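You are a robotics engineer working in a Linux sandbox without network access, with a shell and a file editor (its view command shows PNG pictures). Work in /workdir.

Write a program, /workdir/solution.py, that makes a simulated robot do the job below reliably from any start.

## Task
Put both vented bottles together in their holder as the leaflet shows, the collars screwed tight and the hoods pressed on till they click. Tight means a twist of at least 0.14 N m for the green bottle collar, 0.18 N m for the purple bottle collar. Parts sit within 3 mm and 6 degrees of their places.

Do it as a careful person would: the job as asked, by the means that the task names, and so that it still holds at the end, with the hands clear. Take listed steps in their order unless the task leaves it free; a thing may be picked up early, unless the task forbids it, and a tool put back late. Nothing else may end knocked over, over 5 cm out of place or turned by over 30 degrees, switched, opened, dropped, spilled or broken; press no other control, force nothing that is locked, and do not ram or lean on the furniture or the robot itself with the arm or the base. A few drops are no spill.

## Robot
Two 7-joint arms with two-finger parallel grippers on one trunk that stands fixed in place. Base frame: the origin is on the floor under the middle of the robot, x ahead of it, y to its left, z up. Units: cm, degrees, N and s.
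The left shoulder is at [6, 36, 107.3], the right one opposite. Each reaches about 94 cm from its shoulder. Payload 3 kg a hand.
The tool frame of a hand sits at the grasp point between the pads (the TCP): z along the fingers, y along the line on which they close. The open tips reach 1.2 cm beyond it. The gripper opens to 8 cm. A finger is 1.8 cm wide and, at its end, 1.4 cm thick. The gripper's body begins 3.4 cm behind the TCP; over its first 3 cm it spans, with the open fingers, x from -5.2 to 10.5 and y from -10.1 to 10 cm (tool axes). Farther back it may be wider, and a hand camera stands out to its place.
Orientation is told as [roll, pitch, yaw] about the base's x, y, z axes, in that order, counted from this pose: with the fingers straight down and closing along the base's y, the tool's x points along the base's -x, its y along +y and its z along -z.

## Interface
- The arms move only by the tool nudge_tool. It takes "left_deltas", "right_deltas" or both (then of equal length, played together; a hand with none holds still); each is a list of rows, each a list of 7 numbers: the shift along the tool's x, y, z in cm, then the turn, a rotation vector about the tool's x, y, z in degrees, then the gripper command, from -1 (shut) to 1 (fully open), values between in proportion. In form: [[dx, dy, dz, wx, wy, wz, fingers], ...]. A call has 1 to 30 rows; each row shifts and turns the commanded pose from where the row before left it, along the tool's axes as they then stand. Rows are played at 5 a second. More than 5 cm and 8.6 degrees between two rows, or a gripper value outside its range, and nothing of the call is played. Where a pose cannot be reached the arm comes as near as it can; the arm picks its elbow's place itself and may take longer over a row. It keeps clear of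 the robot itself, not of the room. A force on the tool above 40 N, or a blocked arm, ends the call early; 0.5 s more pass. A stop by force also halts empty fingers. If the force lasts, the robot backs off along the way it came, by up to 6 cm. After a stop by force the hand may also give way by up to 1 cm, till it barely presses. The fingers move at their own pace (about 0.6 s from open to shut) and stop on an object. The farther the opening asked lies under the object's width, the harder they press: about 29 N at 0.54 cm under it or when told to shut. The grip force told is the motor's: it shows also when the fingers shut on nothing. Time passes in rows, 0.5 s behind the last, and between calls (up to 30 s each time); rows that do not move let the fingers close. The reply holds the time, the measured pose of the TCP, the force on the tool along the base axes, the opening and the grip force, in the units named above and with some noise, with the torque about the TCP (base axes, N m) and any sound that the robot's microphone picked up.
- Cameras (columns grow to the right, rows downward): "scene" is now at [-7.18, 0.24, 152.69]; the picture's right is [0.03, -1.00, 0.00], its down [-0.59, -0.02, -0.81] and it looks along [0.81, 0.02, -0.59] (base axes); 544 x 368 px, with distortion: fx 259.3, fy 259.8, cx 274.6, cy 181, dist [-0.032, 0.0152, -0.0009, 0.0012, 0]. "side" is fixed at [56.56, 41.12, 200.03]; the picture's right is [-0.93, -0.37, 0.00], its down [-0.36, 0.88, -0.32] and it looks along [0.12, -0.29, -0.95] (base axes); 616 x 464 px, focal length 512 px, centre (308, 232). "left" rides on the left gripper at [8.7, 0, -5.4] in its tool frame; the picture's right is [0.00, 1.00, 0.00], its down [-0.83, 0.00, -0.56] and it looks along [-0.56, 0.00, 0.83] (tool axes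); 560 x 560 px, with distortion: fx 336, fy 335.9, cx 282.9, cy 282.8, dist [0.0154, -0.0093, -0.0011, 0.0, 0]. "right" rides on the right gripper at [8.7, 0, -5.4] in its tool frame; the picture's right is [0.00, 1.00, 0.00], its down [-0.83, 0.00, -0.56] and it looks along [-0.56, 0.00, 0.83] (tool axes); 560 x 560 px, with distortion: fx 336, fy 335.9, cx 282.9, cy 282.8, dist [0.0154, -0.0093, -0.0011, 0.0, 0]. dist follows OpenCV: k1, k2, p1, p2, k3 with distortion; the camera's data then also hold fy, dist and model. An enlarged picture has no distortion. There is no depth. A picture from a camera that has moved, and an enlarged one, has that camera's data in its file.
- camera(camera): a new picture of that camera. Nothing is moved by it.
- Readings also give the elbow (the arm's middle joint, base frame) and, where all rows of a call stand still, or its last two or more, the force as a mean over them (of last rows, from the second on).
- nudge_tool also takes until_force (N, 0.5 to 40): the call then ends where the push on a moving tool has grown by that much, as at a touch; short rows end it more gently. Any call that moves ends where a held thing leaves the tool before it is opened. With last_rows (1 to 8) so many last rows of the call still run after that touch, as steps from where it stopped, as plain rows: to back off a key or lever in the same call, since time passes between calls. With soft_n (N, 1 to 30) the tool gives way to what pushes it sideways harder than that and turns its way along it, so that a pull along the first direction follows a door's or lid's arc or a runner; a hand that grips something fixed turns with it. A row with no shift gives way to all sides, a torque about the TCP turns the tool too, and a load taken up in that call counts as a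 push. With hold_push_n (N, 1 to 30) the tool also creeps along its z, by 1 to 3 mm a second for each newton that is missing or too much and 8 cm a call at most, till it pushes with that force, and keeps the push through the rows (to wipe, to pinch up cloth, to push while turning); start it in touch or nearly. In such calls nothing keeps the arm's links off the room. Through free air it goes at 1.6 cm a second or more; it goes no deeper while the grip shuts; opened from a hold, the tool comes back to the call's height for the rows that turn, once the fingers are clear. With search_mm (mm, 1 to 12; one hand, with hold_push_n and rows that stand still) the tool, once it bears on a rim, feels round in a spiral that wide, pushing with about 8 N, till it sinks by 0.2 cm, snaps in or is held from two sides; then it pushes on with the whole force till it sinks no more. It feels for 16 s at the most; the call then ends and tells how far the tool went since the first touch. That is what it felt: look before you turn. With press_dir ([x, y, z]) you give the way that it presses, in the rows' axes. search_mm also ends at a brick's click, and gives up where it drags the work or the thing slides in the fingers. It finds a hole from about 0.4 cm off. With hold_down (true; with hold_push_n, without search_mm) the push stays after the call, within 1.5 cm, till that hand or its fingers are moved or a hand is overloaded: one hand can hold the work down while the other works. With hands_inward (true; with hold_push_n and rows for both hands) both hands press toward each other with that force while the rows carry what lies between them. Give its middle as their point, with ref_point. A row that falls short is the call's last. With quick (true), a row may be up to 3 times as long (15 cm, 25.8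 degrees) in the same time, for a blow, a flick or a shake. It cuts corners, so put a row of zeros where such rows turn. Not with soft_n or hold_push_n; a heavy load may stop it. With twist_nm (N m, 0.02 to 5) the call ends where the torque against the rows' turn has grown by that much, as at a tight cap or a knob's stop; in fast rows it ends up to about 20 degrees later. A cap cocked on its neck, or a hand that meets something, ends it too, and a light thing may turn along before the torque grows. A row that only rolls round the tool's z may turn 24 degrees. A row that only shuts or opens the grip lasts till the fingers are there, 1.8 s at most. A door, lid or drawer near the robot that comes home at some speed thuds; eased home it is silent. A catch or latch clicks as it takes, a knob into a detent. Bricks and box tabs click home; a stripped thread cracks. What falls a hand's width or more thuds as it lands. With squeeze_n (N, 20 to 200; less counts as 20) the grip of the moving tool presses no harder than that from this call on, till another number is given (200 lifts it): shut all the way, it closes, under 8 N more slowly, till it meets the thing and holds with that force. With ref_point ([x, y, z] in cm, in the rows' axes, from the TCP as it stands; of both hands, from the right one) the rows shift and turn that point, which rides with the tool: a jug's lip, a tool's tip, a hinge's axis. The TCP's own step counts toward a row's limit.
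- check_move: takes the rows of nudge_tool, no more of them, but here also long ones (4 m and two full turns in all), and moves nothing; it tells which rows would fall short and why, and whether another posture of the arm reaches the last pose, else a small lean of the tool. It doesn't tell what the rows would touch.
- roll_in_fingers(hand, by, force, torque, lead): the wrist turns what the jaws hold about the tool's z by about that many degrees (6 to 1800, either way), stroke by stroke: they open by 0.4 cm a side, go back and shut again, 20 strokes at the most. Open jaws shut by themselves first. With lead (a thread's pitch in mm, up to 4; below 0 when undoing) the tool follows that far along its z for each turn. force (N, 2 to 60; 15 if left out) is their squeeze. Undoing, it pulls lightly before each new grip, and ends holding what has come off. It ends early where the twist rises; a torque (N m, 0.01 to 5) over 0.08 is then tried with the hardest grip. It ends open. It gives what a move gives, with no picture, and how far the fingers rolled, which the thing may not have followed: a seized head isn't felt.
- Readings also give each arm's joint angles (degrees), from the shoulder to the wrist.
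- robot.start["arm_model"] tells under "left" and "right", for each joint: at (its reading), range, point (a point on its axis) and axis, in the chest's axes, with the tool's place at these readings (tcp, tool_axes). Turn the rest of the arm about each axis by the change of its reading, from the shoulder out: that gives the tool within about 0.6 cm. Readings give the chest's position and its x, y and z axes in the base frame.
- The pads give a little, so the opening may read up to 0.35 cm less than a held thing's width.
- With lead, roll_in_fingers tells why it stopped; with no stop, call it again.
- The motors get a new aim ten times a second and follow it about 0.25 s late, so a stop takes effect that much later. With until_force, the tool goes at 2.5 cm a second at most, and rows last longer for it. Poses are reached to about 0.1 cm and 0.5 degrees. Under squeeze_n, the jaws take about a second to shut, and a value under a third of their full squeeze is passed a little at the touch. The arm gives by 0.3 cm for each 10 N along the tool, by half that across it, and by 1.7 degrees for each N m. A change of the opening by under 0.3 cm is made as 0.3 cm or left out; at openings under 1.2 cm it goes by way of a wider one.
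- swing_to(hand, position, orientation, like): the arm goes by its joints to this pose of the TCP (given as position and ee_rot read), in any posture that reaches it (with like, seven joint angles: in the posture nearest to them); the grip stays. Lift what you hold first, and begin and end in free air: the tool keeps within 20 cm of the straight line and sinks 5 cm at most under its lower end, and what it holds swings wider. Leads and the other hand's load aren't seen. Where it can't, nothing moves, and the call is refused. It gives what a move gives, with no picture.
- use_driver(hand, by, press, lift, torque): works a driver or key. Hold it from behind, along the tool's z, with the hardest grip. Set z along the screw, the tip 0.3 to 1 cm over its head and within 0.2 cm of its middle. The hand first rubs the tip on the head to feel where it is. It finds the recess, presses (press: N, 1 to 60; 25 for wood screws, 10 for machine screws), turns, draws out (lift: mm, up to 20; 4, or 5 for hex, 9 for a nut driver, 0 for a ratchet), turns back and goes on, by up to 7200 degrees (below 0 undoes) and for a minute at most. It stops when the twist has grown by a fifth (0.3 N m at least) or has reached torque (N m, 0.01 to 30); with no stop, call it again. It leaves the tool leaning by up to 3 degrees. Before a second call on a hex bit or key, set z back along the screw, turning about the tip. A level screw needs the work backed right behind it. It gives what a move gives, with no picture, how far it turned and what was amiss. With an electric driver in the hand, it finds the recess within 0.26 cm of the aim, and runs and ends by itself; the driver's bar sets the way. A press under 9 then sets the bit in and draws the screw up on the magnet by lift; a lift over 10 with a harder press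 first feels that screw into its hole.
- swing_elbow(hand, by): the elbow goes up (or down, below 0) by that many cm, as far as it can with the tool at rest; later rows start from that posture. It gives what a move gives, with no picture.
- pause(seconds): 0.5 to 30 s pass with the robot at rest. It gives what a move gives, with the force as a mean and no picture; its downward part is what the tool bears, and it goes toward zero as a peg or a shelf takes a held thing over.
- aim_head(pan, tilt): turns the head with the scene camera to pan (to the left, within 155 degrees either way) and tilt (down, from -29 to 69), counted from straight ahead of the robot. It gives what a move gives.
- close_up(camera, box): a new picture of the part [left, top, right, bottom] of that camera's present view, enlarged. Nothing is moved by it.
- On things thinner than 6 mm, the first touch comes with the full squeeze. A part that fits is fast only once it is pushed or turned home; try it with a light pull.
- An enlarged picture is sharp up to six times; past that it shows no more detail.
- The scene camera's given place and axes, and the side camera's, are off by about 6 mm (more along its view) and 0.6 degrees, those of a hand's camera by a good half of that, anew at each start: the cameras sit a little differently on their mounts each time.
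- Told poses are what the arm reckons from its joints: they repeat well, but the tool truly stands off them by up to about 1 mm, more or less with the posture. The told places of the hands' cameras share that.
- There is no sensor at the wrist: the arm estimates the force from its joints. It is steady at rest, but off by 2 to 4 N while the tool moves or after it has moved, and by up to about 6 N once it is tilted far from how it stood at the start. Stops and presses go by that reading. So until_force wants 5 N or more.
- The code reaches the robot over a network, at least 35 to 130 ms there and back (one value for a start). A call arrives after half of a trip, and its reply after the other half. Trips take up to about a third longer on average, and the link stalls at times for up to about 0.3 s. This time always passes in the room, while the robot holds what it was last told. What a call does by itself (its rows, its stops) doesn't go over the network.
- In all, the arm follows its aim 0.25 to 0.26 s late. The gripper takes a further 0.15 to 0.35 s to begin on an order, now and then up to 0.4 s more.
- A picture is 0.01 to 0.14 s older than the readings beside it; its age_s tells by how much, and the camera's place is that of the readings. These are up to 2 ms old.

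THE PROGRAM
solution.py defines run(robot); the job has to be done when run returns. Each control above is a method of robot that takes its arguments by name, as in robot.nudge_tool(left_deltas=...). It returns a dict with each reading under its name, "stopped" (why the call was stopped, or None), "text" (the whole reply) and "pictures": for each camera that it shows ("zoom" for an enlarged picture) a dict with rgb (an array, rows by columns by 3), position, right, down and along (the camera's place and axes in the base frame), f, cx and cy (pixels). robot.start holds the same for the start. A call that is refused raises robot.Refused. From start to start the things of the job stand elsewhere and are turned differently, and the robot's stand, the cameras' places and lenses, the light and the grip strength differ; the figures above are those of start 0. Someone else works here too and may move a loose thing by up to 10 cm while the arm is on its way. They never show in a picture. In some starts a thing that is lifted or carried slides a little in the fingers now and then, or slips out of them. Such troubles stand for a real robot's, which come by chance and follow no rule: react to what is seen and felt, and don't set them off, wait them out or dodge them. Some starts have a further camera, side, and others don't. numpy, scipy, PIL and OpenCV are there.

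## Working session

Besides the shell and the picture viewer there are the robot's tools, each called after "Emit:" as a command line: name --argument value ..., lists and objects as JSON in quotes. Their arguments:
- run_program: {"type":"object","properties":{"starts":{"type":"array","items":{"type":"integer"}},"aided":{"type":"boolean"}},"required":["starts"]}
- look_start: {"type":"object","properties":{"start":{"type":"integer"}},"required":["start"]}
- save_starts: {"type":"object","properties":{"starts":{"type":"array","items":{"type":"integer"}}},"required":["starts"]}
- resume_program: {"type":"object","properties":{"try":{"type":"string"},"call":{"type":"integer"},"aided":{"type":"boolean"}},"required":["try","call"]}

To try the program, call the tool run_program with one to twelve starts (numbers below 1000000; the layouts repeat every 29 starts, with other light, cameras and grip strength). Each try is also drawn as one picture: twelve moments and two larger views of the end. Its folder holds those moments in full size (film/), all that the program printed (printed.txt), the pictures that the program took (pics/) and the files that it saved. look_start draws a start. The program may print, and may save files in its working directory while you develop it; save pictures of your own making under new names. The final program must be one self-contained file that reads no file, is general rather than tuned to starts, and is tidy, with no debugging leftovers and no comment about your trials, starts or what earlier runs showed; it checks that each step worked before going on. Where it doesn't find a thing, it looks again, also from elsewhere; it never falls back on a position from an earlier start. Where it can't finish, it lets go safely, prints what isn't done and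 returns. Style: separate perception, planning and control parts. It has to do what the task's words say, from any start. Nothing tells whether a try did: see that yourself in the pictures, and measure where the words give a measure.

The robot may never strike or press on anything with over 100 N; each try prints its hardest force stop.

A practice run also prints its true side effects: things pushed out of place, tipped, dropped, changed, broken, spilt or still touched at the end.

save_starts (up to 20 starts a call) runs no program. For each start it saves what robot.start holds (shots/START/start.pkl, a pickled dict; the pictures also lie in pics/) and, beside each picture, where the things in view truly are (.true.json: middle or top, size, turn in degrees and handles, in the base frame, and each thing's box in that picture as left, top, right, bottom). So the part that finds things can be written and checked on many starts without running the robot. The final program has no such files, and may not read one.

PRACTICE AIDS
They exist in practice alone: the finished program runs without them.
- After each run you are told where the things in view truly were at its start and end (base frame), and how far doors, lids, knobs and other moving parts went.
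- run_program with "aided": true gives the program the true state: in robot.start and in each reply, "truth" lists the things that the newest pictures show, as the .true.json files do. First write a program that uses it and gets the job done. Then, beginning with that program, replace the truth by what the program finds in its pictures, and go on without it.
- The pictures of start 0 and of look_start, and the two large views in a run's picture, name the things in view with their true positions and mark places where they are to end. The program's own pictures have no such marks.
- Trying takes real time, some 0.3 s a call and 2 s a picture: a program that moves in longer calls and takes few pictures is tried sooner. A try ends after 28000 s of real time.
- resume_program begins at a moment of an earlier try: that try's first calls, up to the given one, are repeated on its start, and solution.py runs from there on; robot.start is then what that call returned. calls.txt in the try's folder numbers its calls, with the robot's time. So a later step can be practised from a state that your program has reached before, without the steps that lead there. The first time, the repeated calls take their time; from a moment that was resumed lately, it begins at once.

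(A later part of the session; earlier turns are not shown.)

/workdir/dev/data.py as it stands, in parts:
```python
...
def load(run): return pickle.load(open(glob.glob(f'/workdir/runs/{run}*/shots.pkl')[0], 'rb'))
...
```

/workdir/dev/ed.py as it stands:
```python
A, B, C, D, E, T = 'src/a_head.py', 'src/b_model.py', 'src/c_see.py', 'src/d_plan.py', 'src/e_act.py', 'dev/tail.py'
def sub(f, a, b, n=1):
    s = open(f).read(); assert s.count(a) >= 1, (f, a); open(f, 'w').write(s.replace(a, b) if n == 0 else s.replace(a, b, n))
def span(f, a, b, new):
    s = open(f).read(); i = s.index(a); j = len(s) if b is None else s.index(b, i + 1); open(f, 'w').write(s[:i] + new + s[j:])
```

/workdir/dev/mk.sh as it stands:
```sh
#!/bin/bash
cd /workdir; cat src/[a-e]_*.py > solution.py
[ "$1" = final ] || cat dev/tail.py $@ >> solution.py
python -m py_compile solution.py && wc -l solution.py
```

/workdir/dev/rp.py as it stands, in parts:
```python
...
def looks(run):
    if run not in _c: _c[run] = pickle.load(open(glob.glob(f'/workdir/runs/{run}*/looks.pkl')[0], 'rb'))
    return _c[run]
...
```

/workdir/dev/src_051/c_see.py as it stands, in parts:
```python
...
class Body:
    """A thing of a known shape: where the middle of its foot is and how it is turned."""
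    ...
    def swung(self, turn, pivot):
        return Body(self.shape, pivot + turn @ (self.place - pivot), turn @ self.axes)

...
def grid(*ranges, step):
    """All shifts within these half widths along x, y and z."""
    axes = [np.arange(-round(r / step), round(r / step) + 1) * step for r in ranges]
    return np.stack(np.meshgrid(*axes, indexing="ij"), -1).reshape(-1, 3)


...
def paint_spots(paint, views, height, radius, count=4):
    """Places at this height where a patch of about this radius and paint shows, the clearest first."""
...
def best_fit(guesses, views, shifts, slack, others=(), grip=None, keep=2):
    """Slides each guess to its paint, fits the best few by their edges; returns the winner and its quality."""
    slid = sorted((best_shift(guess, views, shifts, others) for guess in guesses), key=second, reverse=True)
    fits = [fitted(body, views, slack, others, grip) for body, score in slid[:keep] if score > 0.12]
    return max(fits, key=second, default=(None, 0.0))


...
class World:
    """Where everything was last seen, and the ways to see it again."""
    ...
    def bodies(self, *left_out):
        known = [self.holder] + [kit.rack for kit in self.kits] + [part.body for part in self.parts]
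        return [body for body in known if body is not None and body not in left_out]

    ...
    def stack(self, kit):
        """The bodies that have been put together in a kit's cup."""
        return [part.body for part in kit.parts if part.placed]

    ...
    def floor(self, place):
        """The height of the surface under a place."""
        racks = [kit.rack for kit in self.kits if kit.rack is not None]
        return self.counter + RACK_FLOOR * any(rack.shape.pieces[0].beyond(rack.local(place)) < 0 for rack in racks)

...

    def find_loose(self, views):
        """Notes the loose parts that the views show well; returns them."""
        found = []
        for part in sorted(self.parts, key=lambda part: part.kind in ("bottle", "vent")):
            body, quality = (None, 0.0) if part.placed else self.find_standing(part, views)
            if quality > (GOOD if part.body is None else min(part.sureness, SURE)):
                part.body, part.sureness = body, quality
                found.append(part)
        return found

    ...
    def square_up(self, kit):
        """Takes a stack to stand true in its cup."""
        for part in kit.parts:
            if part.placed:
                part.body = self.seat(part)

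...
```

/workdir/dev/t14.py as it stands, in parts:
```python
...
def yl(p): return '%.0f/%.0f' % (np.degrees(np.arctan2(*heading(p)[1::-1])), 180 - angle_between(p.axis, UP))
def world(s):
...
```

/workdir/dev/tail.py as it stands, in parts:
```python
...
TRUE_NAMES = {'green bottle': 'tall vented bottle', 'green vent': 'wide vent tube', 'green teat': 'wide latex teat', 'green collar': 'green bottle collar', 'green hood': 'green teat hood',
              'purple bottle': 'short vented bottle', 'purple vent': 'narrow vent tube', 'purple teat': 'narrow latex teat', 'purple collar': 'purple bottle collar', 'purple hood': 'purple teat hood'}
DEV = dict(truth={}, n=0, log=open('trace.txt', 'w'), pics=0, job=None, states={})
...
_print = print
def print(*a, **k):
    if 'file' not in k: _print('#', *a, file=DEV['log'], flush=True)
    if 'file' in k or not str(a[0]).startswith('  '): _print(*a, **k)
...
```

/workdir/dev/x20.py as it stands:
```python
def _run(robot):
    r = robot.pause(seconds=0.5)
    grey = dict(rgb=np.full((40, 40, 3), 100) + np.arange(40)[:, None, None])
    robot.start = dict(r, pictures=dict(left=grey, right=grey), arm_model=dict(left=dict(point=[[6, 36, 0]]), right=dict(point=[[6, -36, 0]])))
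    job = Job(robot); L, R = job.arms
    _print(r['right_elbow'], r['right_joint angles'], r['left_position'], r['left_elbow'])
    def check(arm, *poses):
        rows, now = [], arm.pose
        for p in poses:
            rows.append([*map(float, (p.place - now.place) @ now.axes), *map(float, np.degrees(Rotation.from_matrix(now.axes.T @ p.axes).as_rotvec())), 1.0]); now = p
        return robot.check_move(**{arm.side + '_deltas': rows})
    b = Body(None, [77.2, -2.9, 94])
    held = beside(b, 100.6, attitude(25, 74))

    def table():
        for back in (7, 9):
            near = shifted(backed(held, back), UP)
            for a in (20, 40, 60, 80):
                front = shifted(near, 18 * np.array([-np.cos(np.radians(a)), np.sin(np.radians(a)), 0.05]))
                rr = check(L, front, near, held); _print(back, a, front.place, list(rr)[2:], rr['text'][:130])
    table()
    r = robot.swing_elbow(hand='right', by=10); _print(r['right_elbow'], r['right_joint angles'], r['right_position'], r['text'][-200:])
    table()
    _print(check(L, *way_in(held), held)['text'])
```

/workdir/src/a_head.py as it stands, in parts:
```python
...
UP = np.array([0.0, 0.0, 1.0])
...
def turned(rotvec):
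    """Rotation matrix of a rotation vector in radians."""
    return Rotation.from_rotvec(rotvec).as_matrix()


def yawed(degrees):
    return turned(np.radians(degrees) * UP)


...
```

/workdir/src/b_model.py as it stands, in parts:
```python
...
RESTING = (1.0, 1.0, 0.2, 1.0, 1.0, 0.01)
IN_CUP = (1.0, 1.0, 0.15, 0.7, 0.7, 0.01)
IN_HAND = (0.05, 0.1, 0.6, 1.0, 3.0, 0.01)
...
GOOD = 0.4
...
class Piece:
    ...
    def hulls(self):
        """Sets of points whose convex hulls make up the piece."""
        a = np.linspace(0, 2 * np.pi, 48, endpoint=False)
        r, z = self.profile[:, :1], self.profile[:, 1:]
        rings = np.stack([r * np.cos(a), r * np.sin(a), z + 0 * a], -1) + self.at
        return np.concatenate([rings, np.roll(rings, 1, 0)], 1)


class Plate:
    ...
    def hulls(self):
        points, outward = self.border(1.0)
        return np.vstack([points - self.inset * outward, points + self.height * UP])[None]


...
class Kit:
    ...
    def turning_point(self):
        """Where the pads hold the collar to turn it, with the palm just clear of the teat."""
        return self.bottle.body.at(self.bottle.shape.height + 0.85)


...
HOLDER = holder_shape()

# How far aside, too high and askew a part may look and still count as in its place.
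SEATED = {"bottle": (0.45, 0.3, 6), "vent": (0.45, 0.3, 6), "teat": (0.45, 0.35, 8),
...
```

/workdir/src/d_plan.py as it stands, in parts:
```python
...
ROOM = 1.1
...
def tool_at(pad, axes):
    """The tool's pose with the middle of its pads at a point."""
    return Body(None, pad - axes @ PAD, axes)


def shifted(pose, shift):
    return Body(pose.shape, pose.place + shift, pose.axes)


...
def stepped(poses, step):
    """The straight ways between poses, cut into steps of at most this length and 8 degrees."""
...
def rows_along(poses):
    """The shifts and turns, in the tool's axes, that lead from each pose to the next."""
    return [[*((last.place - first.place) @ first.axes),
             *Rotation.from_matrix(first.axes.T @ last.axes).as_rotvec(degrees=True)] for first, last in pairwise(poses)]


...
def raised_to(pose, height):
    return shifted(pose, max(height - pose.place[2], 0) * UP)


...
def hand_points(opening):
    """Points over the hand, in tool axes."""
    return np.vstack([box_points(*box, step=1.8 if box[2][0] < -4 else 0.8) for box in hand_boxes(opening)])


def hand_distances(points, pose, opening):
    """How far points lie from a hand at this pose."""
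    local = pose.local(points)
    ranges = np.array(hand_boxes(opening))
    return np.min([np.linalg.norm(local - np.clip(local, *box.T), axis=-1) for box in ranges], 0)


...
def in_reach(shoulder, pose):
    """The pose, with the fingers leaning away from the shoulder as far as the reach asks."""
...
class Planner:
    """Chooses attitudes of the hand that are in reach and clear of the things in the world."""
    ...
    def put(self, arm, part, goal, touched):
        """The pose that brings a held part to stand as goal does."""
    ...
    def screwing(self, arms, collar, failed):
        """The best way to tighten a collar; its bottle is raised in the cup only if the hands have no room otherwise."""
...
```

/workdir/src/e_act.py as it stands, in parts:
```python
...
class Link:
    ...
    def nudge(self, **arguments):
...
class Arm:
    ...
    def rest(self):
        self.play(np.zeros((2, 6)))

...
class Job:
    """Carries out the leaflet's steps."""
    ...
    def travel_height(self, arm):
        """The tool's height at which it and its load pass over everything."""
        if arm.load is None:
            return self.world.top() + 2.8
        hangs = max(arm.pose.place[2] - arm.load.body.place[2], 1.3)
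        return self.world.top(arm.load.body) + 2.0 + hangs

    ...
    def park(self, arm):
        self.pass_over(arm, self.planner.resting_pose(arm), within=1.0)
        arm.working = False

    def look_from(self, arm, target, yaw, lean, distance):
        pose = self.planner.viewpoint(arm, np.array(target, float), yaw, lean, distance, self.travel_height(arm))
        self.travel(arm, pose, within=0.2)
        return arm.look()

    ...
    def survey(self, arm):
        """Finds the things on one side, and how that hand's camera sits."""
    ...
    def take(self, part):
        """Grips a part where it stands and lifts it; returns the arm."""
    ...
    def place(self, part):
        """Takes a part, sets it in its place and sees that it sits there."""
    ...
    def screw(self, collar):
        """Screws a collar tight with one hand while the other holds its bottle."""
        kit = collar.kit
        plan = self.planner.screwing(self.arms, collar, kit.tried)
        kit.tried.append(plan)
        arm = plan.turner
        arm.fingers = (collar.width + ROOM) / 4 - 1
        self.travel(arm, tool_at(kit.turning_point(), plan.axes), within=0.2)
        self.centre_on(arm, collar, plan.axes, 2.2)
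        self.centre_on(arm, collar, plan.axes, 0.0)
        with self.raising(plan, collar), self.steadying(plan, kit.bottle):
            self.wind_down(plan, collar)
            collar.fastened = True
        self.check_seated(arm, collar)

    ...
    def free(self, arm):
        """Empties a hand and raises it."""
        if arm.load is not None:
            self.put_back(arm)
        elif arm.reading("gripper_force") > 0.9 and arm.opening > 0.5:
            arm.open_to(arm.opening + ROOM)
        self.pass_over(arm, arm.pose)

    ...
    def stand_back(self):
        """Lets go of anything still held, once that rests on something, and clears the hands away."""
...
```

```bash
cd /workdir; for f in $(grep -l "teat slipped" runs/*/trace.txt); do echo "== $f"; grep -B7 "teat slipped" $f | grep -v "^  " | cut -c1-175 | sed 's/ j [-0-9 ]*/ /' | tail -6; done | head -70
```

```text
== runs/021_start4/trace.txt
121 r 4 {'until_force': 10} [70.18, -16.26, 93.53] [  0. -20. -35.] F [-0.4, -0.4, 0.9] Tz -0.13 w 3.36 0.1 
122 camera {'camera': 'right'}
123 r 1 {'squeeze_n': 200} [70.2, -16.24, 93.57] [  0. -20. -35.] F [-0.2, -0.2, 1.0] Tz -0.13 w 1.8 12.2 
124 r 2  [70.2, -16.34, 95.27] [  0. -20. -35.] F [0.3, -0.4, 0.8] Tz 0.03 w 1.5 37.5 STOP stopped in row 2 (right hand): the held thing left the tool; the commanded pose is n
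125 r 2  [70.19, -16.31, 95.27] [  0. -20. -35.] F [0.2, -0.2, 0.6] Tz 0.05 w 1.5 36.9 
# Trouble: the purple teat slipped out of the fingers
== runs/042_start10/trace.txt
139 camera {'camera': 'right'}
140 r 1 {'squeeze_n': 200} [73.19, -18.76, 93.44] [  0. -20.  30.] F [-0.3, -0.5, 1.0] Tz -0.06 w 1.64 20.0 STOP stopped in row 1 (right hand): the held thing left the tool; t
141 r 2  [73.19, -18.76, 93.44] [  0. -20.  30.] F [-0.3, -0.4, 1.1] Tz -0.05 w 1.77 24.0 
142 r 2  [73.16, -18.78, 95.41] [  0. -20.  30.] F [-0.6, -1.0, 0.1] Tz -0.13 w 2.01 0.1 
143 r 2  [73.15, -18.78, 95.41] [  0. -20.  30.] F [-0.5, -1.0, 0.1] Tz -0.13 w 2.01 0.1 
# Trouble: the purple teat slipped out of the fingers
== runs/042_start7/trace.txt
131 camera {'camera': 'left'}
132 l 1 {'squeeze_n': 200} [67.21, 22.75, 93.38] [  0. -20.  10.] F [1.2, -2.4, -0.7] Tz 0.05 w 2.44 16.6 STOP stopped in row 1 (left hand): the held thing left the tool; the 
133 l 2  [67.21, 22.75, 93.39] [  0. -20.  10.] F [1.2, -2.4, -0.6] Tz 0.05 w 2.92 3.5 
134 l 2  [67.22, 22.71, 95.33] [  0. -20.  10.] F [0.0, -2.5, -0.4] Tz 0.09 w 2.97 0.7 
135 l 2  [67.22, 22.72, 95.34] [  0. -20.  10.] F [-0.1, -2.5, -0.4] Tz 0.08 w 2.98 0.0 
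# Trouble: the green teat slipped out of the fingers
== runs/049_start39/trace.txt
133 l 2  [68.29, 19.36, 93.38] [  0. -20.  10.] F [0.2, 0.3, 0.1] Tz 0.11 w 2.52 14.0 STOP stopped in row 1 (left hand): the held thing left the tool
134 l 2  [68.29, 19.36, 93.39] [  0. -20.  10.] F [0.4, 0.4, 0.2] Tz 0.11 w 2.97 2.5 
135 l 2  [68.29, 19.36, 93.38] [  0. -20.  10.] F [0.5, 0.2, 0.0] Tz 0.11 w 3.03 2.5 
136 l 2  [68.29, 19.35, 95.37] [  0. -20.  10.] F [0.5, -0.2, -0.4] Tz 0.02 w 3.0 0.0 
137 l 2  [68.29, 19.35, 95.37] [  0. -20.  10.] F [0.4, -0.2, -0.3] Tz 0.01 w 3.0 0.1 
# Trouble: the green teat slipped out of the fingers
== runs/054_start58/trace.txt
126 r 2  [70.38, -18.43, 93.32] [  0. -20.  -0.] F [0.0, 0.9, 0.9] Tz 0.24 w 2.09 1.3 STOP stopped in row 1 (right hand): the held thing left the too
127 r 2  [70.38, -18.43, 93.32] [  0. -20.  -0.] F [0.0, 1.1, 0.7] Tz 0.24 w 2.11 1.6 
128 r 2  [70.35, -18.42, 95.33] [  0. -20.  -0.] F [0.0, 0.6, 0.7] Tz 0.14 w 2.11 1.6 
129 r 8  [75.16, -3.43, 110.76] [  0. -19.  25.] F [-1.9, -0.1, 1.3] Tz 0.1 w 2.02 0.1 heard: thud
130 r 2  [75.15, -3.42, 110.73] [  0. -20.  25.] F [-1.4, 0.7, 0.8] Tz 0.01 w 2.02 0.1 
# Trouble: the purple teat slipped out of the fingers
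```

```bash
cd /workdir; cat > dev/t26.py <<'E'
exec(open('/workdir/dev/t14.py').read().split("if __name__")[0])
for a, sg in zip(arms, (1, -1)): a.sign = sg
import pickle, re
def restore(st):
    w = World(); w.counter = st['counter']; f = lambda sh, b: None if b is None else Body(sh, *b)
    w.holder = f(HOLDER, st['holder'])
    for k, b in zip(w.kits, st['racks']): k.rack = f(k.rack_shape, b)
    for p, (b, placed, held, turned_, fast) in zip(w.parts, st['parts']):
        p.body = f(p.held_shape if held else p.shape, b); p.placed = placed; p.turned = turned_; p.fastened = fast
    return w
if __name__ == '__main__':
  for d in sorted(glob.glob('runs/054_*'))[int(sys.argv[1])::2]:
    L = pickle.load(open(d+'/looks.pkl', 'rb'))
    n = next((n for n in sorted(L) if L[n]['state']['parts'][3][1]), None)
    if n is None: continue
    w = restore(L[n]['state']); k = w.kits[0]; P = Planner(w)
    out = '%s foot %.2f holder %.2f counter %.2f tilt %.1f' % (d[-8:], k.bottle.body.place[2]-w.counter, w.holder.place[2]-w.counter, w.counter, k.bottle.body.tilt)
    w.square_up(k); p = P.screwing(arms, k.collar, [])
    first = tool_at(k.turning_point() + p.lift*UP, p.axes)
    room = [hand_distances(first.swung(yawed(-a), k.turning_point()).world(hand_points(k.collar.width+ROOM)), p.held, 2*k.bottle.shape.radius).min() for a in (0, p.angle/2, p.angle)]
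    print(out, 'lift %.1f hold %s %s turn %s %d' % (p.lift, p.steady.side, yl(p.held), yl(first), p.angle), np.round(room, 2), flush=True)
E
(python dev/t26.py 0 > dev/out/a.txt &  python dev/t26.py 1 > dev/out/b.txt; wait); cat dev/out/a.txt dev/out/b.txt | sort
```

```text
_start61 foot 0.80 holder -0.02 counter 91.00 tilt 1.1 lift 0.0 hold L 25/69 turn 50/0 25 [0.7  0.56 0.59]
_start65 foot 0.74 holder -0.00 counter 91.02 tilt 0.3 lift 0.0 hold R 40/69 turn 65/0 50 [0.72 0.61 0.72]
_start67 foot 0.78 holder 0.07 counter 91.00 tilt 0.7 lift 0.0 hold L 25/69 turn 50/0 30 [0.73 0.64 0.64]
_start68 foot 0.85 holder 0.06 counter 91.09 tilt 0.5 lift 0.0 hold L 20/69 turn 45/0 15 [0.73 0.67 0.63]
_start87 foot 0.85 holder 0.07 counter 91.03 tilt 1.1 lift 0.0 hold L 25/69 turn 50/0 15 [0.73 0.68 0.64]
_start88 foot 0.71 holder 0.06 counter 91.02 tilt 0.4 lift 0.0 hold L 25/69 turn 50/0 25 [0.73 0.64 0.67]
_start90 foot 0.72 holder -0.01 counter 91.01 tilt 0.3 lift 0.0 hold L 25/69 turn 50/0 25 [0.71 0.58 0.6 ]
_start91 foot 0.72 holder -0.03 counter 91.04 tilt 0.8 lift 0.0 hold R 35/69 turn 60/0 40 [0.69 0.55 0.57]
_start93 foot 0.57 holder 0.00 counter 91.01 tilt 1.2 lift 0.0 hold L 25/69 turn 50/0 30 [0.72 0.58 0.58]
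_start95 foot 0.67 holder -0.03 counter 90.98 tilt 0.4 lift 0.0 hold R 40/69 turn 65/0 25 [0.69 0.55 0.58]
_start99 foot 0.65 holder -0.02 counter 91.09 tilt 1.2 lift 0.0 hold L 25/69 turn 50/0 25 [0.7  0.56 0.59]
```

```bash
cd /workdir; python - <<'E'
exec(open('dev/ed.py').read())
sub(E, '''        kit = collar.kit
        plan = self.planner.screwing(''', '''        kit = collar.kit
        self.world.square_up(kit)
        plan = self.planner.screwing(''')
E
cp -r src dev/src_054; cat > dev/x23.py <<'E'

def _run(robot):
    job = Job(robot); w = job.world
    for arm in job.arms: job.survey(arm)
    rng = np.random.default_rng(int(abs(robot.start['left_position'][0]*1000 + robot.start['right_position'][1]*777)))
    keep = int(rng.choice([0, 2, 2, 4]))
    order = [p for step in zip(*(k.parts for k in w.kits)) for p in step]
    for i, part in enumerate(order):
        try:
            if i < keep: job.place(part); continue
            arm = job.take(part)
            cup = w.holder.world(part.kit.cup)
            pose = shifted(job.planner.put(arm, part, Body(part.shape, cup + part.seat*UP), w.stack(part.kit)), (part.clear + 1.0)*UP)
            for other in job.arms:
                if other is not arm and other.working: job.park(other)
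            h = job.travel_height(arm)
            rows = rows_along(stepped([arm.pose, in_reach(arm.shoulder, raised_to(arm.pose, h)), in_reach(arm.shoulder, raised_to(pose, h))], 4.0))
            k = rng.integers(0, len(rows)); wide = min((part.width + 0.9)/4 - 1, 1)
            job.link.nudge(**{arm.side + '_deltas': [[*map(float, r), arm.fingers if j < k else wide] for j, r in enumerate(rows)]})
            arm.fingers = wide; arm.load = None; part.body = None
            job.link.readings = robot.pause(seconds=2.0)
            DEV['drops'] = DEV.get('drops', []) + [(part, k, len(rows))]
        except Trouble as t:
            _print('skip', part.name, t)
            for arm in job.arms:
                if arm.working: job.free(arm)
    for y in (-30, -12, 12, 30):
        arm = job.arms[y < 0]
        for yaw, lean in ((15, 10), (-25, 5)): job.look_from(arm, (76, y, w.counter + 4), yaw*arm.sign, lean, 32)
    job.stand_back(); robot.camera(camera='scene')
    for part, k, n in DEV['drops']:
        t = DEV['truth'][TRUE_NAMES[part.name]]
        _print('DROP %-14s %d/%d' % (part.name, k, n), t['centre'], 'tilt', t['tilt'], 'yaw', t['yaw'], t['size'])
E
dev/mk.sh dev/x23.py
```

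```text
2011 solution.py
```

Emit:
run_program --starts '[1,2,5,8,9,11]' --aided true

```text
start 1: the program ran to its end; ended at 311 s after 173 calls; force stops 0; side effects: none; picture: runs/055_start1/film.png
truly, at the start (base frame, cm): twin bottle holder middle [76.9, 2.7, 92.8], turned -85.0 degrees; tall vented bottle middle [74.9, 33.2, 98.1], turned -90.0 degrees; wide vent tube middle [75.3, 41.2, 98.1], turned -180.0 degrees; wide latex teat middle [67.4, 25.2, 93.4], turned -180.0 degrees; short vented bottle middle [77.0, -22.8, 96.6], turned -79.0 degrees; narrow vent tube middle [79.1, -30.5, 96.6], turned -169.0 degrees; narrow latex teat middle [68.1, -16.4, 93.4], turned -169.0 degrees; green bottle collar middle [74.9, 24.7, 92.5], turned -180.0 degrees; green teat hood middle [66.9, 33.2, 93.6], turned -180.0 degrees; purple bottle collar middle [75.4, -14.4, 92.5], turned -169.0 degrees; purple teat hood middle [69.2, -24.4, 93.6], turned -169.0 degrees; short bottle rack middle [73.0, -23.1, 94.7], turned -79.0 degrees; tall bottle rack middle [70.9, 32.7, 96.2], turned -90.0 degrees
truly, at the end (base frame, cm): twin bottle holder middle [76.9, 2.7, 92.8], turned -85.0 degrees; tall vented bottle middle [76.5, 7.9, 98.5], turned -121.0 degrees; wide vent tube middle [75.3, 24.9, 98.1], turned -152.0 degrees; wide latex teat middle [68.3, 25.7, 92.7], turned -165.0 degrees; short vented bottle middle [77.4, -2.5, 97.0], turned -63.0 degrees; narrow vent tube middle [79.1, -30.5, 96.6], turned -132.0 degrees; narrow latex teat middle [68.2, -16.6, 93.4], turned -168.0 degrees; green bottle collar middle [75.0, 24.4, 92.5], turned 171.0 degrees; green teat hood middle [73.6, 18.4, 94.0], turned 160.0 degrees; purple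 bottle collar middle [75.6, -13.7, 92.5], turned -169.0 degrees; purple teat hood middle [73.1, -26.1, 93.6], turned -112.0 degrees; tall bottle rack middle [70.9, 32.7, 96.2], turned -90.0 degrees; short bottle rack middle [73.0, -23.1, 94.7], turned -79.0 degrees
skip green collar the green collar has been moved
DROP purple vent    0/10 [79.1, -30.5, 96.6] tilt 0 yaw -132.0 [3.4, 3.4, 8.6]
DROP green vent     3/11 [75.3, 24.9, 98.1] tilt 180 yaw -152.0 [4.4, 4.4, 11.6]
DROP purple teat    1/9 [68.2, -16.6, 93.4] tilt 0 yaw -168.0 [3.4, 3.4, 4.0]
DROP green teat     4/9 [68.3, 25.7, 92.7] tilt 116 yaw -165.0 [4.4, 4.4, 4.0]
DROP purple collar  3/8 [75.6, -13.7, 92.5] tilt 0 yaw -169.0 [4.4, 4.4, 2.2]
DROP purple hood    1/10 [73.1, -26.1, 93.6] tilt 90 yaw -112.0 [4.4, 4.4, 4.5]
DROP green hood     7/11 [73.6, 18.4, 94.0] tilt 18 yaw 160.0 [5.4, 5.4, 4.5]
calls 173 pics 52 real 341 cpu 39

start 2: the program ran to its end; ended at 333 s after 188 calls; force stops 0; side effects: none; picture: runs/055_start2/film.png
truly, at the start (base frame, cm): twin bottle holder middle [73.3, 3.1, 92.8], turned -98.0 degrees; tall vented bottle middle [75.3, 28.3, 98.1], turned -90.0 degrees; wide vent tube middle [75.7, 36.3, 98.1], turned -180.0 degrees; wide latex teat middle [67.8, 20.2, 93.4], turned -180.0 degrees; short vented bottle middle [80.2, -23.2, 96.6], turned -95.0 degrees; narrow vent tube middle [80.1, -31.2, 96.6], turned 175.0 degrees; narrow latex teat middle [73.4, -14.6, 93.4], turned 175.0 degrees; green bottle collar middle [75.3, 19.8, 92.5], turned -180.0 degrees; green teat hood middle [67.3, 28.2, 93.6], turned -180.0 degrees; purple bottle collar middle [80.9, -14.7, 92.5], turned 175.0 degrees; purple teat hood middle [72.2, -22.5, 93.6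], turned 175.0 degrees; short bottle rack middle [76.3, -22.4, 94.7], turned -95.0 degrees; tall bottle rack middle [71.3, 27.8, 96.2], turned -90.0 degrees
truly, at the end (base frame, cm): twin bottle holder middle [73.3, 3.1, 92.8], turned -98.0 degrees; tall vented bottle middle [73.8, 8.2, 98.5], turned -119.0 degrees; wide vent tube middle [86.3, 2.6, 92.4], turned 82.0 degrees; wide latex teat middle [73.9, 8.3, 107.3], turned 148.0 degrees; short vented bottle middle [72.6, -2.0, 97.0], turned -74.0 degrees; narrow vent tube middle [80.1, -31.1, 96.6], turned -143.0 degrees; narrow latex teat middle [72.4, -2.8, 104.3], turned 165.0 degrees; green bottle collar middle [75.9, 19.2, 92.5], turned -179.0 degrees; green teat hood middle [67.3, 28.2, 93.6], turned -179.0 degrees; purple bottle collar middle [73.0, -3.2, 104.9], turned -172.0 degrees; purple teat hood middle [72.9, -22.5, 93.5], turned -176.0 degrees; tall bottle rack middle [71.3, 27.7, 96.2], turned -90.0 degrees; short bottle rack middle [76.2, -22.4, 94.7], turned -95.0 degrees
DROP purple vent    0/10 [80.1, -31.1, 96.6] tilt 0 yaw -143.0 [3.4, 3.4, 8.6]
DROP green vent     8/10 [86.3, 2.6, 92.4] tilt 80 yaw 82.0 [4.4, 4.4, 11.6]
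DROP purple teat    6/8 [72.4, -2.8, 104.3] tilt 0 yaw 165.0 [3.4, 3.4, 4.0]
DROP green teat     7/8 [73.9, 8.3, 107.3] tilt 0 yaw 148.0 [4.4, 4.4, 4.0]
DROP purple collar  6/8 [73.0, -3.2, 104.9] tilt 51 yaw -172.0 [4.4, 4.4, 2.2]
DROP green collar   3/8 [75.9, 19.2, 92.5] tilt 0 yaw -179.0 [5.4, 5.4, 2.2]
DROP purple hood    6/10 [72.9, -22.5, 93.5] tilt 109 yaw -176.0 [4.4, 4.4, 4.5]
DROP green hood     2/10 [67.3, 28.2, 93.6] tilt 0 yaw -179.0 [5.4, 5.4, 4.5]
calls 188 pics 54 real 369 cpu 40

start 5: the program ran to its end; ended at 316 s after 183 calls; force stops 0; side effects: none; picture: runs/055_start5/film.png
truly, at the start (base frame, cm): twin bottle holder middle [74.4, 2.9, 92.8], turned -92.0 degrees; tall vented bottle middle [75.6, 28.3, 98.1], turned -93.0 degrees; wide vent tube middle [76.5, 36.3, 98.1], turned 177.0 degrees; wide latex teat middle [67.7, 20.7, 93.4], turned 177.0 degrees; short vented bottle middle [79.2, -21.9, 96.6], turned -79.0 degrees; narrow vent tube middle [81.2, -29.6, 96.6], turned -169.0 degrees; narrow latex teat middle [70.4, -15.4, 93.4], turned -169.0 degrees; green bottle collar middle [75.2, 19.8, 92.5], turned 177.0 degrees; green teat hood middle [67.6, 28.7, 93.6], turned 177.0 degrees; purple bottle collar middle [77.6, -13.5, 92.5], turned -169.0 degrees; purple teat hood middle [71.4, -23.4, 93.6], turned -169.0 degrees; tall bottle rack middle [71.6, 28.0, 96.2], turned -93.0 degrees; short bottle rack middle [75.2, -22.1, 94.7], turned -79.0 degrees; bottle leaflet middle [91.5, 38.5, 104.3], turned -90.0 degrees
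truly, at the end (base frame, cm): twin bottle holder middle [74.4, 2.9, 92.8], turned -92.0 degrees; tall vented bottle middle [74.5, 8.0, 98.5], turned -108.0 degrees; wide vent tube middle [75.4, 29.9, 92.8], turned -176.0 degrees; wide latex teat middle [68.0, 19.5, 93.4], turned -180.0 degrees; short vented bottle middle [74.1, -2.4, 97.0], turned -63.0 degrees; narrow vent tube middle [80.9, -12.7, 92.5], turned 135.0 degrees; narrow latex teat middle [71.3, -12.8, 93.4], turned -165.0 degrees; green bottle collar middle [74.9, 19.2, 92.5], turned 179.0 degrees; green teat hood middle [67.6, 38.8, 94.0], turned 162.0 degrees; purple bottle collar middle [69.5, -8.3, 92.1], turned 33.0 degrees; purple teat hood middle [89.1, -2.5, 93.2], turned 140.0 degrees; tall bottle rack middle [71.6, 28.0, 96.2], turned -93.0 degrees; short bottle rack middle [75.2, -22.2, 94.7], turned -79.0 degrees
DROP purple vent    7/10 [80.9, -12.7, 92.5] tilt 87 yaw 135.0 [3.4, 3.4, 8.6]
DROP green vent     2/10 [75.4, 29.9, 92.8] tilt 80 yaw -176.0 [4.4, 4.4, 11.6]
DROP purple teat    3/8 [71.3, -12.8, 93.4] tilt 0 yaw -165.0 [3.4, 3.4, 4.0]
DROP green teat     3/8 [68.0, 19.5, 93.4] tilt 0 yaw -180.0 [4.4, 4.4, 4.0]
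DROP purple collar  9/11 [69.5, -8.3, 92.1] tilt 180 yaw 33.0 [4.4, 4.4, 2.2]
DROP green collar   3/8 [74.9, 19.2, 92.5] tilt 0 yaw 179.0 [5.4, 5.4, 2.2]
DROP purple hood    7/10 [89.1, -2.5, 93.2] tilt 0 yaw 140.0 [4.4, 4.4, 4.5]
DROP green hood     3/10 [67.6, 38.8, 94.0] tilt 162 yaw 162.0 [5.4, 5.4, 4.5]
calls 183 pics 54 real 358 cpu 40

start 8: the program crashed; ended at 80 s after 42 calls; force stops 0; side effects: none; picture: runs/055_start8/film.png
truly, at the start (base frame, cm): twin bottle holder middle [70.1, 4.4, 92.8], turned -84.0 degrees; tall vented bottle middle [76.5, 29.0, 98.1], turned -90.0 degrees; wide vent tube middle [77.0, 37.0, 98.1], turned 180.0 degrees; wide latex teat middle [69.0, 21.0, 93.4], turned 180.0 degrees; short vented bottle middle [77.5, -21.2, 96.6], turned -91.0 degrees; narrow vent tube middle [77.9, -29.2, 96.6], turned 179.0 degrees; narrow latex teat middle [70.1, -13.1, 93.4], turned 179.0 degrees; green bottle collar middle [76.5, 20.5, 92.5], turned 180.0 degrees; green teat hood middle [68.5, 29.0, 93.6], turned 180.0 degrees; purple bottle collar middle [77.6, -12.7, 92.5], turned 179.0 degrees; purple teat hood middle [69.5, -21.1, 93.6], turned 179.0 degrees; short bottle rack middle [73.5, -20.7, 94.7], turned -91.0 degrees; tall bottle rack middle [72.5, 28.5, 96.2], turned -90.0 degrees
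truly, at the end (base frame, cm): twin bottle holder middle [70.1, 4.4, 92.8], turned -84.0 degrees; tall vented bottle middle [67.1, 26.7, 94.7], turned -110.0 degrees; wide vent tube middle [77.0, 37.0, 98.1], turned 180.0 degrees; wide latex teat middle [69.0, 21.0, 93.4], turned 180.0 degrees; short vented bottle middle [77.4, -21.1, 96.6], turned -91.0 degrees; narrow vent tube middle [77.9, -29.2, 96.6], turned 179.0 degrees; narrow latex teat middle [70.1, -13.1, 93.4], turned 179.0 degrees; green bottle collar middle [76.5, 20.5, 92.5], turned 180.0 degrees; green teat hood middle [68.0, 32.0, 93.6], turned 174.0 degrees; purple bottle collar middle [77.6, -12.7, 92.5], turned 179.0 degrees; purple teat hood middle [69.5, -21.1, 93.6], turned 179.0 degrees; tall bottle rack middle [72.5, 28.5, 96.2], turned -90.0 degrees; puree pot middle [93.0, 5.0, 93.5], turned -90.0 degrees; short bottle rack middle [73.5, -20.7, 94.7], turned -91.0 degrees; bottle leaflet middle [91.5, 38.5, 104.3], turned -90.0 degrees
calls 42 pics 16 real 119 cpu 25
Traceback (most recent call last):
  File "solution.py", line 1976, in run
    try: _run(Spy(robot))
         ~~~~^^^^^^^^^^^^
  File "solution.py", line 1989, in _run
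    arm = job.take(part)
  File "solution.py", line 1561, in take
    arm, pose = self.planner.pick(self.arms, part)
                ~~~~~~~~~~~~~~~~~^^^^^^^^^^^^^^^^^
  File "solution.py", line 1141, in pick
    under = world.stack(part.kit) if world.is_near_seat(part) else []
                                     ~~~~~~~~~~~~~~~~~~^^^^^^
  File "solution.py", line 958, in is_near_seat
    return part.body is not None and np.linalg.norm(part.body.place - self.seat(part).place) < 3
                                                                      ~~~~~~~~~^^^^^^
  File "solution.py", line 817, in seat
    return Body(part.shape, bottle.at(part.seat - SCREWED_DOWN * min(part.turned / THREAD, 1)), bottle.axes)
                            ^^^^^^^^^
AttributeError: 'NoneType' object has no attribute 'at'

start 9: the program ran to its end; ended at 312 s after 182 calls; force stops 0; side effects: none; picture: runs/055_start9/film.png
truly, at the start (base frame, cm): twin bottle holder middle [78.6, 2.8, 92.8], turned -99.0 degrees; tall vented bottle middle [76.5, 29.0, 98.1], turned -90.0 degrees; wide vent tube middle [77.0, 37.0, 98.1], turned 180.0 degrees; wide latex teat middle [69.0, 21.0, 93.4], turned 180.0 degrees; short vented bottle middle [79.8, -23.3, 96.6], turned -73.0 degrees; narrow vent tube middle [82.6, -30.8, 96.6], turned -163.0 degrees; narrow latex teat middle [70.4, -17.8, 93.4], turned -163.0 degrees; green bottle collar middle [76.5, 20.5, 92.5], turned 180.0 degrees; green teat hood middle [68.5, 29.0, 93.6], turned 180.0 degrees; purple bottle collar middle [77.4, -15.2, 92.5], turned -163.0 degrees; purple teat hood middle [72.2, -25.6, 93.6], turned -163.0 degrees; short bottle rack middle [75.9, -24.0, 94.7], turned -73.0 degrees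; tall bottle rack middle [72.5, 28.5, 96.2], turned -90.0 degrees
truly, at the end (base frame, cm): twin bottle holder middle [78.6, 2.8, 92.8], turned -99.0 degrees; tall vented bottle middle [79.4, 8.1, 98.5], turned -120.0 degrees; wide vent tube middle [81.4, 19.4, 92.3], turned 177.0 degrees; wide latex teat middle [69.1, 21.1, 93.4], turned 179.0 degrees; short vented bottle middle [77.7, -2.3, 97.0], turned -58.0 degrees; narrow vent tube middle [74.6, -11.5, 92.6], turned 72.0 degrees; narrow latex teat middle [70.4, -18.0, 93.4], turned -163.0 degrees; green bottle collar middle [90.6, -2.2, 92.1], turned 46.0 degrees; green teat hood middle [68.3, 27.1, 93.6], turned -177.0 degrees; purple bottle collar middle [77.4, -15.1, 92.5], turned -168.0 degrees; purple teat hood middle [75.0, -7.6, 93.4], turned -178.0 degrees; tall bottle rack middle [72.5, 28.5, 96.2], turned -90.0 degrees; short bottle rack middle [75.9, -24.0, 94.7], turned -73.0 degrees
DROP purple vent    6/10 [74.6, -11.5, 92.6] tilt 89 yaw 72.0 [3.4, 3.4, 8.6]
DROP green vent     5/10 [81.4, 19.4, 92.3] tilt 80 yaw 177.0 [4.4, 4.4, 11.6]
DROP purple teat    3/9 [70.4, -18.0, 93.4] tilt 0 yaw -163.0 [3.4, 3.4, 4.0]
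DROP green teat     0/9 [69.1, 21.1, 93.4] tilt 0 yaw 179.0 [4.4, 4.4, 4.0]
DROP purple collar  1/8 [77.4, -15.1, 92.5] tilt 0 yaw -168.0 [4.4, 4.4, 2.2]
DROP green collar   7/8 [90.6, -2.2, 92.1] tilt 180 yaw 46.0 [5.4, 5.4, 2.2]
DROP purple hood    9/11 [75.0, -7.6, 93.4] tilt 85 yaw -178.0 [4.4, 4.4, 4.5]
DROP green hood     2/10 [68.3, 27.1, 93.6] tilt 0 yaw -177.0 [5.4, 5.4, 4.5]
calls 182 pics 54 real 345 cpu 40

start 11: the program ran to its end; ended at 290 s after 166 calls; force stops 0; side effects: none; picture: runs/055_start11/film.png
truly, at the start (base frame, cm): twin bottle holder middle [72.0, 3.4, 92.8], turned -95.0 degrees; tall vented bottle middle [75.1, 29.0, 98.1], turned -90.0 degrees; wide vent tube middle [75.6, 37.0, 98.1], turned -180.0 degrees; wide latex teat middle [67.7, 20.9, 93.4], turned -180.0 degrees; short vented bottle middle [79.0, -22.2, 96.6], turned -86.0 degrees; narrow vent tube middle [80.0, -30.1, 96.6], turned -176.0 degrees; narrow latex teat middle [70.9, -14.7, 93.4], turned -176.0 degrees; green bottle collar middle [75.2, 20.5, 92.5], turned -180.0 degrees; green teat hood middle [67.1, 28.9, 93.6], turned -180.0 degrees; purple bottle collar middle [78.4, -13.7, 92.5], turned -176.0 degrees; purple teat hood middle [71.0, -22.8, 93.6], turned -176.0 degrees; tall bottle rack middle [71.1, 28.5, 96.2], turned -90.0 degrees; short bottle rack middle [74.9, -22.0, 94.7], turned -86.0 degrees
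truly, at the end (base frame, cm): twin bottle holder middle [72.0, 3.4, 92.8], turned -95.0 degrees; tall vented bottle middle [72.4, 8.6, 98.5], turned -124.0 degrees; wide vent tube middle [70.6, 30.1, 92.8], turned -11.0 degrees; wide latex teat middle [67.7, 21.0, 93.4], turned -180.0 degrees; short vented bottle middle [71.5, -1.7, 97.0], turned -66.0 degrees; narrow vent tube middle [85.0, -18.0, 92.6], turned -96.0 degrees; narrow latex teat middle [71.4, -1.2, 104.3], turned 168.0 degrees; green bottle collar middle [75.1, 20.2, 92.5], turned -180.0 degrees; green teat hood middle [66.5, 29.7, 93.6], turned 175.0 degrees; purple bottle collar middle [78.4, -13.7, 92.5], turned -176.0 degrees; purple teat hood middle [71.4, -7.5, 93.4], turned -173.0 degrees; tall bottle rack middle [71.1, 28.5, 96.2], turned -90.0 degrees; short bottle rack middle [74.9, -22.0, 94.7], turned -86.0 degrees
skip green teat the left hand met something
skip green hood the green hood has shifted
DROP purple vent    4/10 [85.0, -18.0, 92.6] tilt 89 yaw -96.0 [3.4, 3.4, 8.6]
DROP green vent     2/10 [70.6, 30.1, 92.8] tilt 80 yaw -11.0 [4.4, 4.4, 11.6]
DROP purple teat    7/8 [71.4, -1.2, 104.3] tilt 0 yaw 168.0 [3.4, 3.4, 4.0]
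DROP purple collar  1/8 [78.4, -13.7, 92.5] tilt 0 yaw -176.0 [4.4, 4.4, 2.2]
DROP green collar   1/8 [75.1, 20.2, 92.5] tilt 0 yaw -180.0 [5.4, 5.4, 2.2]
DROP purple hood    6/10 [71.4, -7.5, 93.4] tilt 85 yaw -173.0 [4.4, 4.4, 4.5]
calls 166 pics 51 real 326 cpu 40
```

```bash
cd /workdir; cat dev/lib.py | head -40; python - <<'E'
exec(open('dev/ed.py').read())
sub(B, 'IN_CUP = (', 'TUMBLED = (1.0, 1.0, 0.2, 3.0, 3.0, 8.0)\nIN_CUP = (')
sub(B, '''# How far aside,''', '''# The tilts at which a part that has fallen over comes to rest.
FALLEN = {"bottle": (90,), "vent": (80,), "teat": (112,), "collar": (90, 180), "hood": (90, 109, 180)}

# How far aside,''')
sub(C, '''    def find_loose(self, views):''', '''    def fallen(self, part, spot, tilt, yaw):
        """The part's body resting with its middle over a spot, tilted so far toward this direction."""
        shape, axes = part.held_shape, yawed(yaw) @ turned([0, np.radians(tilt), 0])
        lowest = (shape.pieces[0].hulls() @ axes[2]).min()
        return Body(shape, [*(spot - shape.mark[0] * axes[:, 2])[:2], self.floor(spot) - lowest], axes)

    def find_fallen(self, part, views):
        """Looks for a part on its side or head, and notes it if that fits better than any upright one."""
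        shape, others = part.held_shape, self.bodies(part.body)
        for spot in paint_spots(shape.paint, views, self.counter + shape.radius, shape.mark[1], count=3):
            for tilt in FALLEN[part.kind]:
                guesses = [self.fallen(part, spot, tilt, yaw) for yaw in range(0, 360 if tilt < 180 else 1, 15)]
                body, quality = best_fit(guesses, views, grid(2.0, 2.0, 0, step=0.25), TUMBLED, others, keep=3)
                if quality > (GOOD if part.body is None else part.sureness):
                    part.body, part.sureness = body, quality

    def find_loose(self, views):''')
E
dev/mk.sh
```

```text
import sys, glob, os
sys.path.insert(0, '/workdir/dev')
from data import *
for f in sorted(glob.glob('/workdir/src/[a-d]_*.py')): exec(compile(open(f).read(), f, 'exec'))
np.set_printoptions(precision=2, suppress=True, linewidth=170)
def draw(view, outlines, k=2, box=None):
    im = cv2.resize(view.rgb, None, fx=k, fy=k, interpolation=cv2.INTER_CUBIC)
    for o in outlines:
        for p, b, w in zip(o.pixels(), o.border, o.weights):
            cv2.circle(im, tuple(np.round(((p+0.5)*k-0.5)*8).astype(int)), 8, (255, 0, 0) if b else (255, 255, 0), -1, cv2.LINE_AA, 3)
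    cs, _ = cv2.findContours(cv2.resize(view.blind, None, fx=k, fy=k, interpolation=0), cv2.RETR_LIST, cv2.CHAIN_APPROX_SIMPLE)
    cv2.drawContours(im, cs, -1, (0, 255, 255), 1)
    if box is not None: im = im[int(box[1]*k):int(box[3]*k), int(box[0]*k):int(box[2]*k)]
    return im[::-1, ::-1].copy() if view.hand is not None else im
def save(ims, n, size=None, name='s'):
    from sheet import sheet
    cv2.imwrite(f'/workdir/dev/out/{name}.png', sheet(ims, n, size)[:, :, ::-1])
NAMES = {'left': dict(bottle='tall vented bottle', vent='wide vent tube', teat='wide latex teat', collar='green bottle collar', hood='green teat hood', rack='tall bottle rack'),
         'right': dict(bottle='short vented bottle', vent='narrow vent tube', teat='narrow latex teat', collar='purple bottle collar', hood='purple teat hood', rack='short bottle rack')}
def true_body(shape, t):
    return Body(shape, [*t['centre'][:2], t['foot_top_z'][0]], yawed(t['yaw']))
1998 solution.py
```

```bash
cd /workdir && ls && wc -l src/*.py && diff -r src dev/src_054 | head -120; cat dev/mk.sh
```

```text
__pycache__
dev
pics
runs
shots
solution.py
src
start0
   51 src/a_head.py
  301 src/b_model.py
  628 src/c_see.py
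  341 src/d_plan.py
  590 src/e_act.py
 1911 total
diff -r src/b_model.py dev/src_054/b_model.py
12d11
< TUMBLED = (1.0, 1.0, 0.2, 3.0, 3.0, 8.0)
293,295d291
< 
< # The tilts at which a part that has fallen over comes to rest.
< FALLEN = {"bottle": (90,), "vent": (80,), "teat": (112,), "collar": (90, 180), "hood": (90, 109, 180)}
diff -r src/c_see.py dev/src_054/c_see.py
484,499d483
<     def fallen(self, part, spot, tilt, yaw):
<         """The part's body resting with its middle over a spot, tilted so far toward this direction."""
<         shape, axes = part.held_shape, yawed(yaw) @ turned([0, np.radians(tilt), 0])
<         lowest = (shape.pieces[0].hulls() @ axes[2]).min()
<         return Body(shape, [*(spot - shape.mark[0] * axes[:, 2])[:2], self.floor(spot) - lowest], axes)
< 
<     def find_fallen(self, part, views):
<         """Looks for a part on its side or head, and notes it if that fits better than any upright one."""
<         shape, others = part.held_shape, self.bodies(part.body)
<         for spot in paint_spots(shape.paint, views, self.counter + shape.radius, shape.mark[1], count=3):
<             for tilt in FALLEN[part.kind]:
<                 guesses = [self.fallen(part, spot, tilt, yaw) for yaw in range(0, 360 if tilt < 180 else 1, 15)]
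<                 body, quality = best_fit(guesses, views, grid(2.0, 2.0, 0, step=0.25), TUMBLED, others, keep=3)
<                 if quality > (GOOD if part.body is None else part.sureness):
<                     part.body, part.sureness = body, quality
< 
#!/bin/bash
cd /workdir; cat src/[a-e]_*.py > solution.py
[ "$1" = final ] || cat dev/tail.py $@ >> solution.py
python -m py_compile solution.py && wc -l solution.py
```

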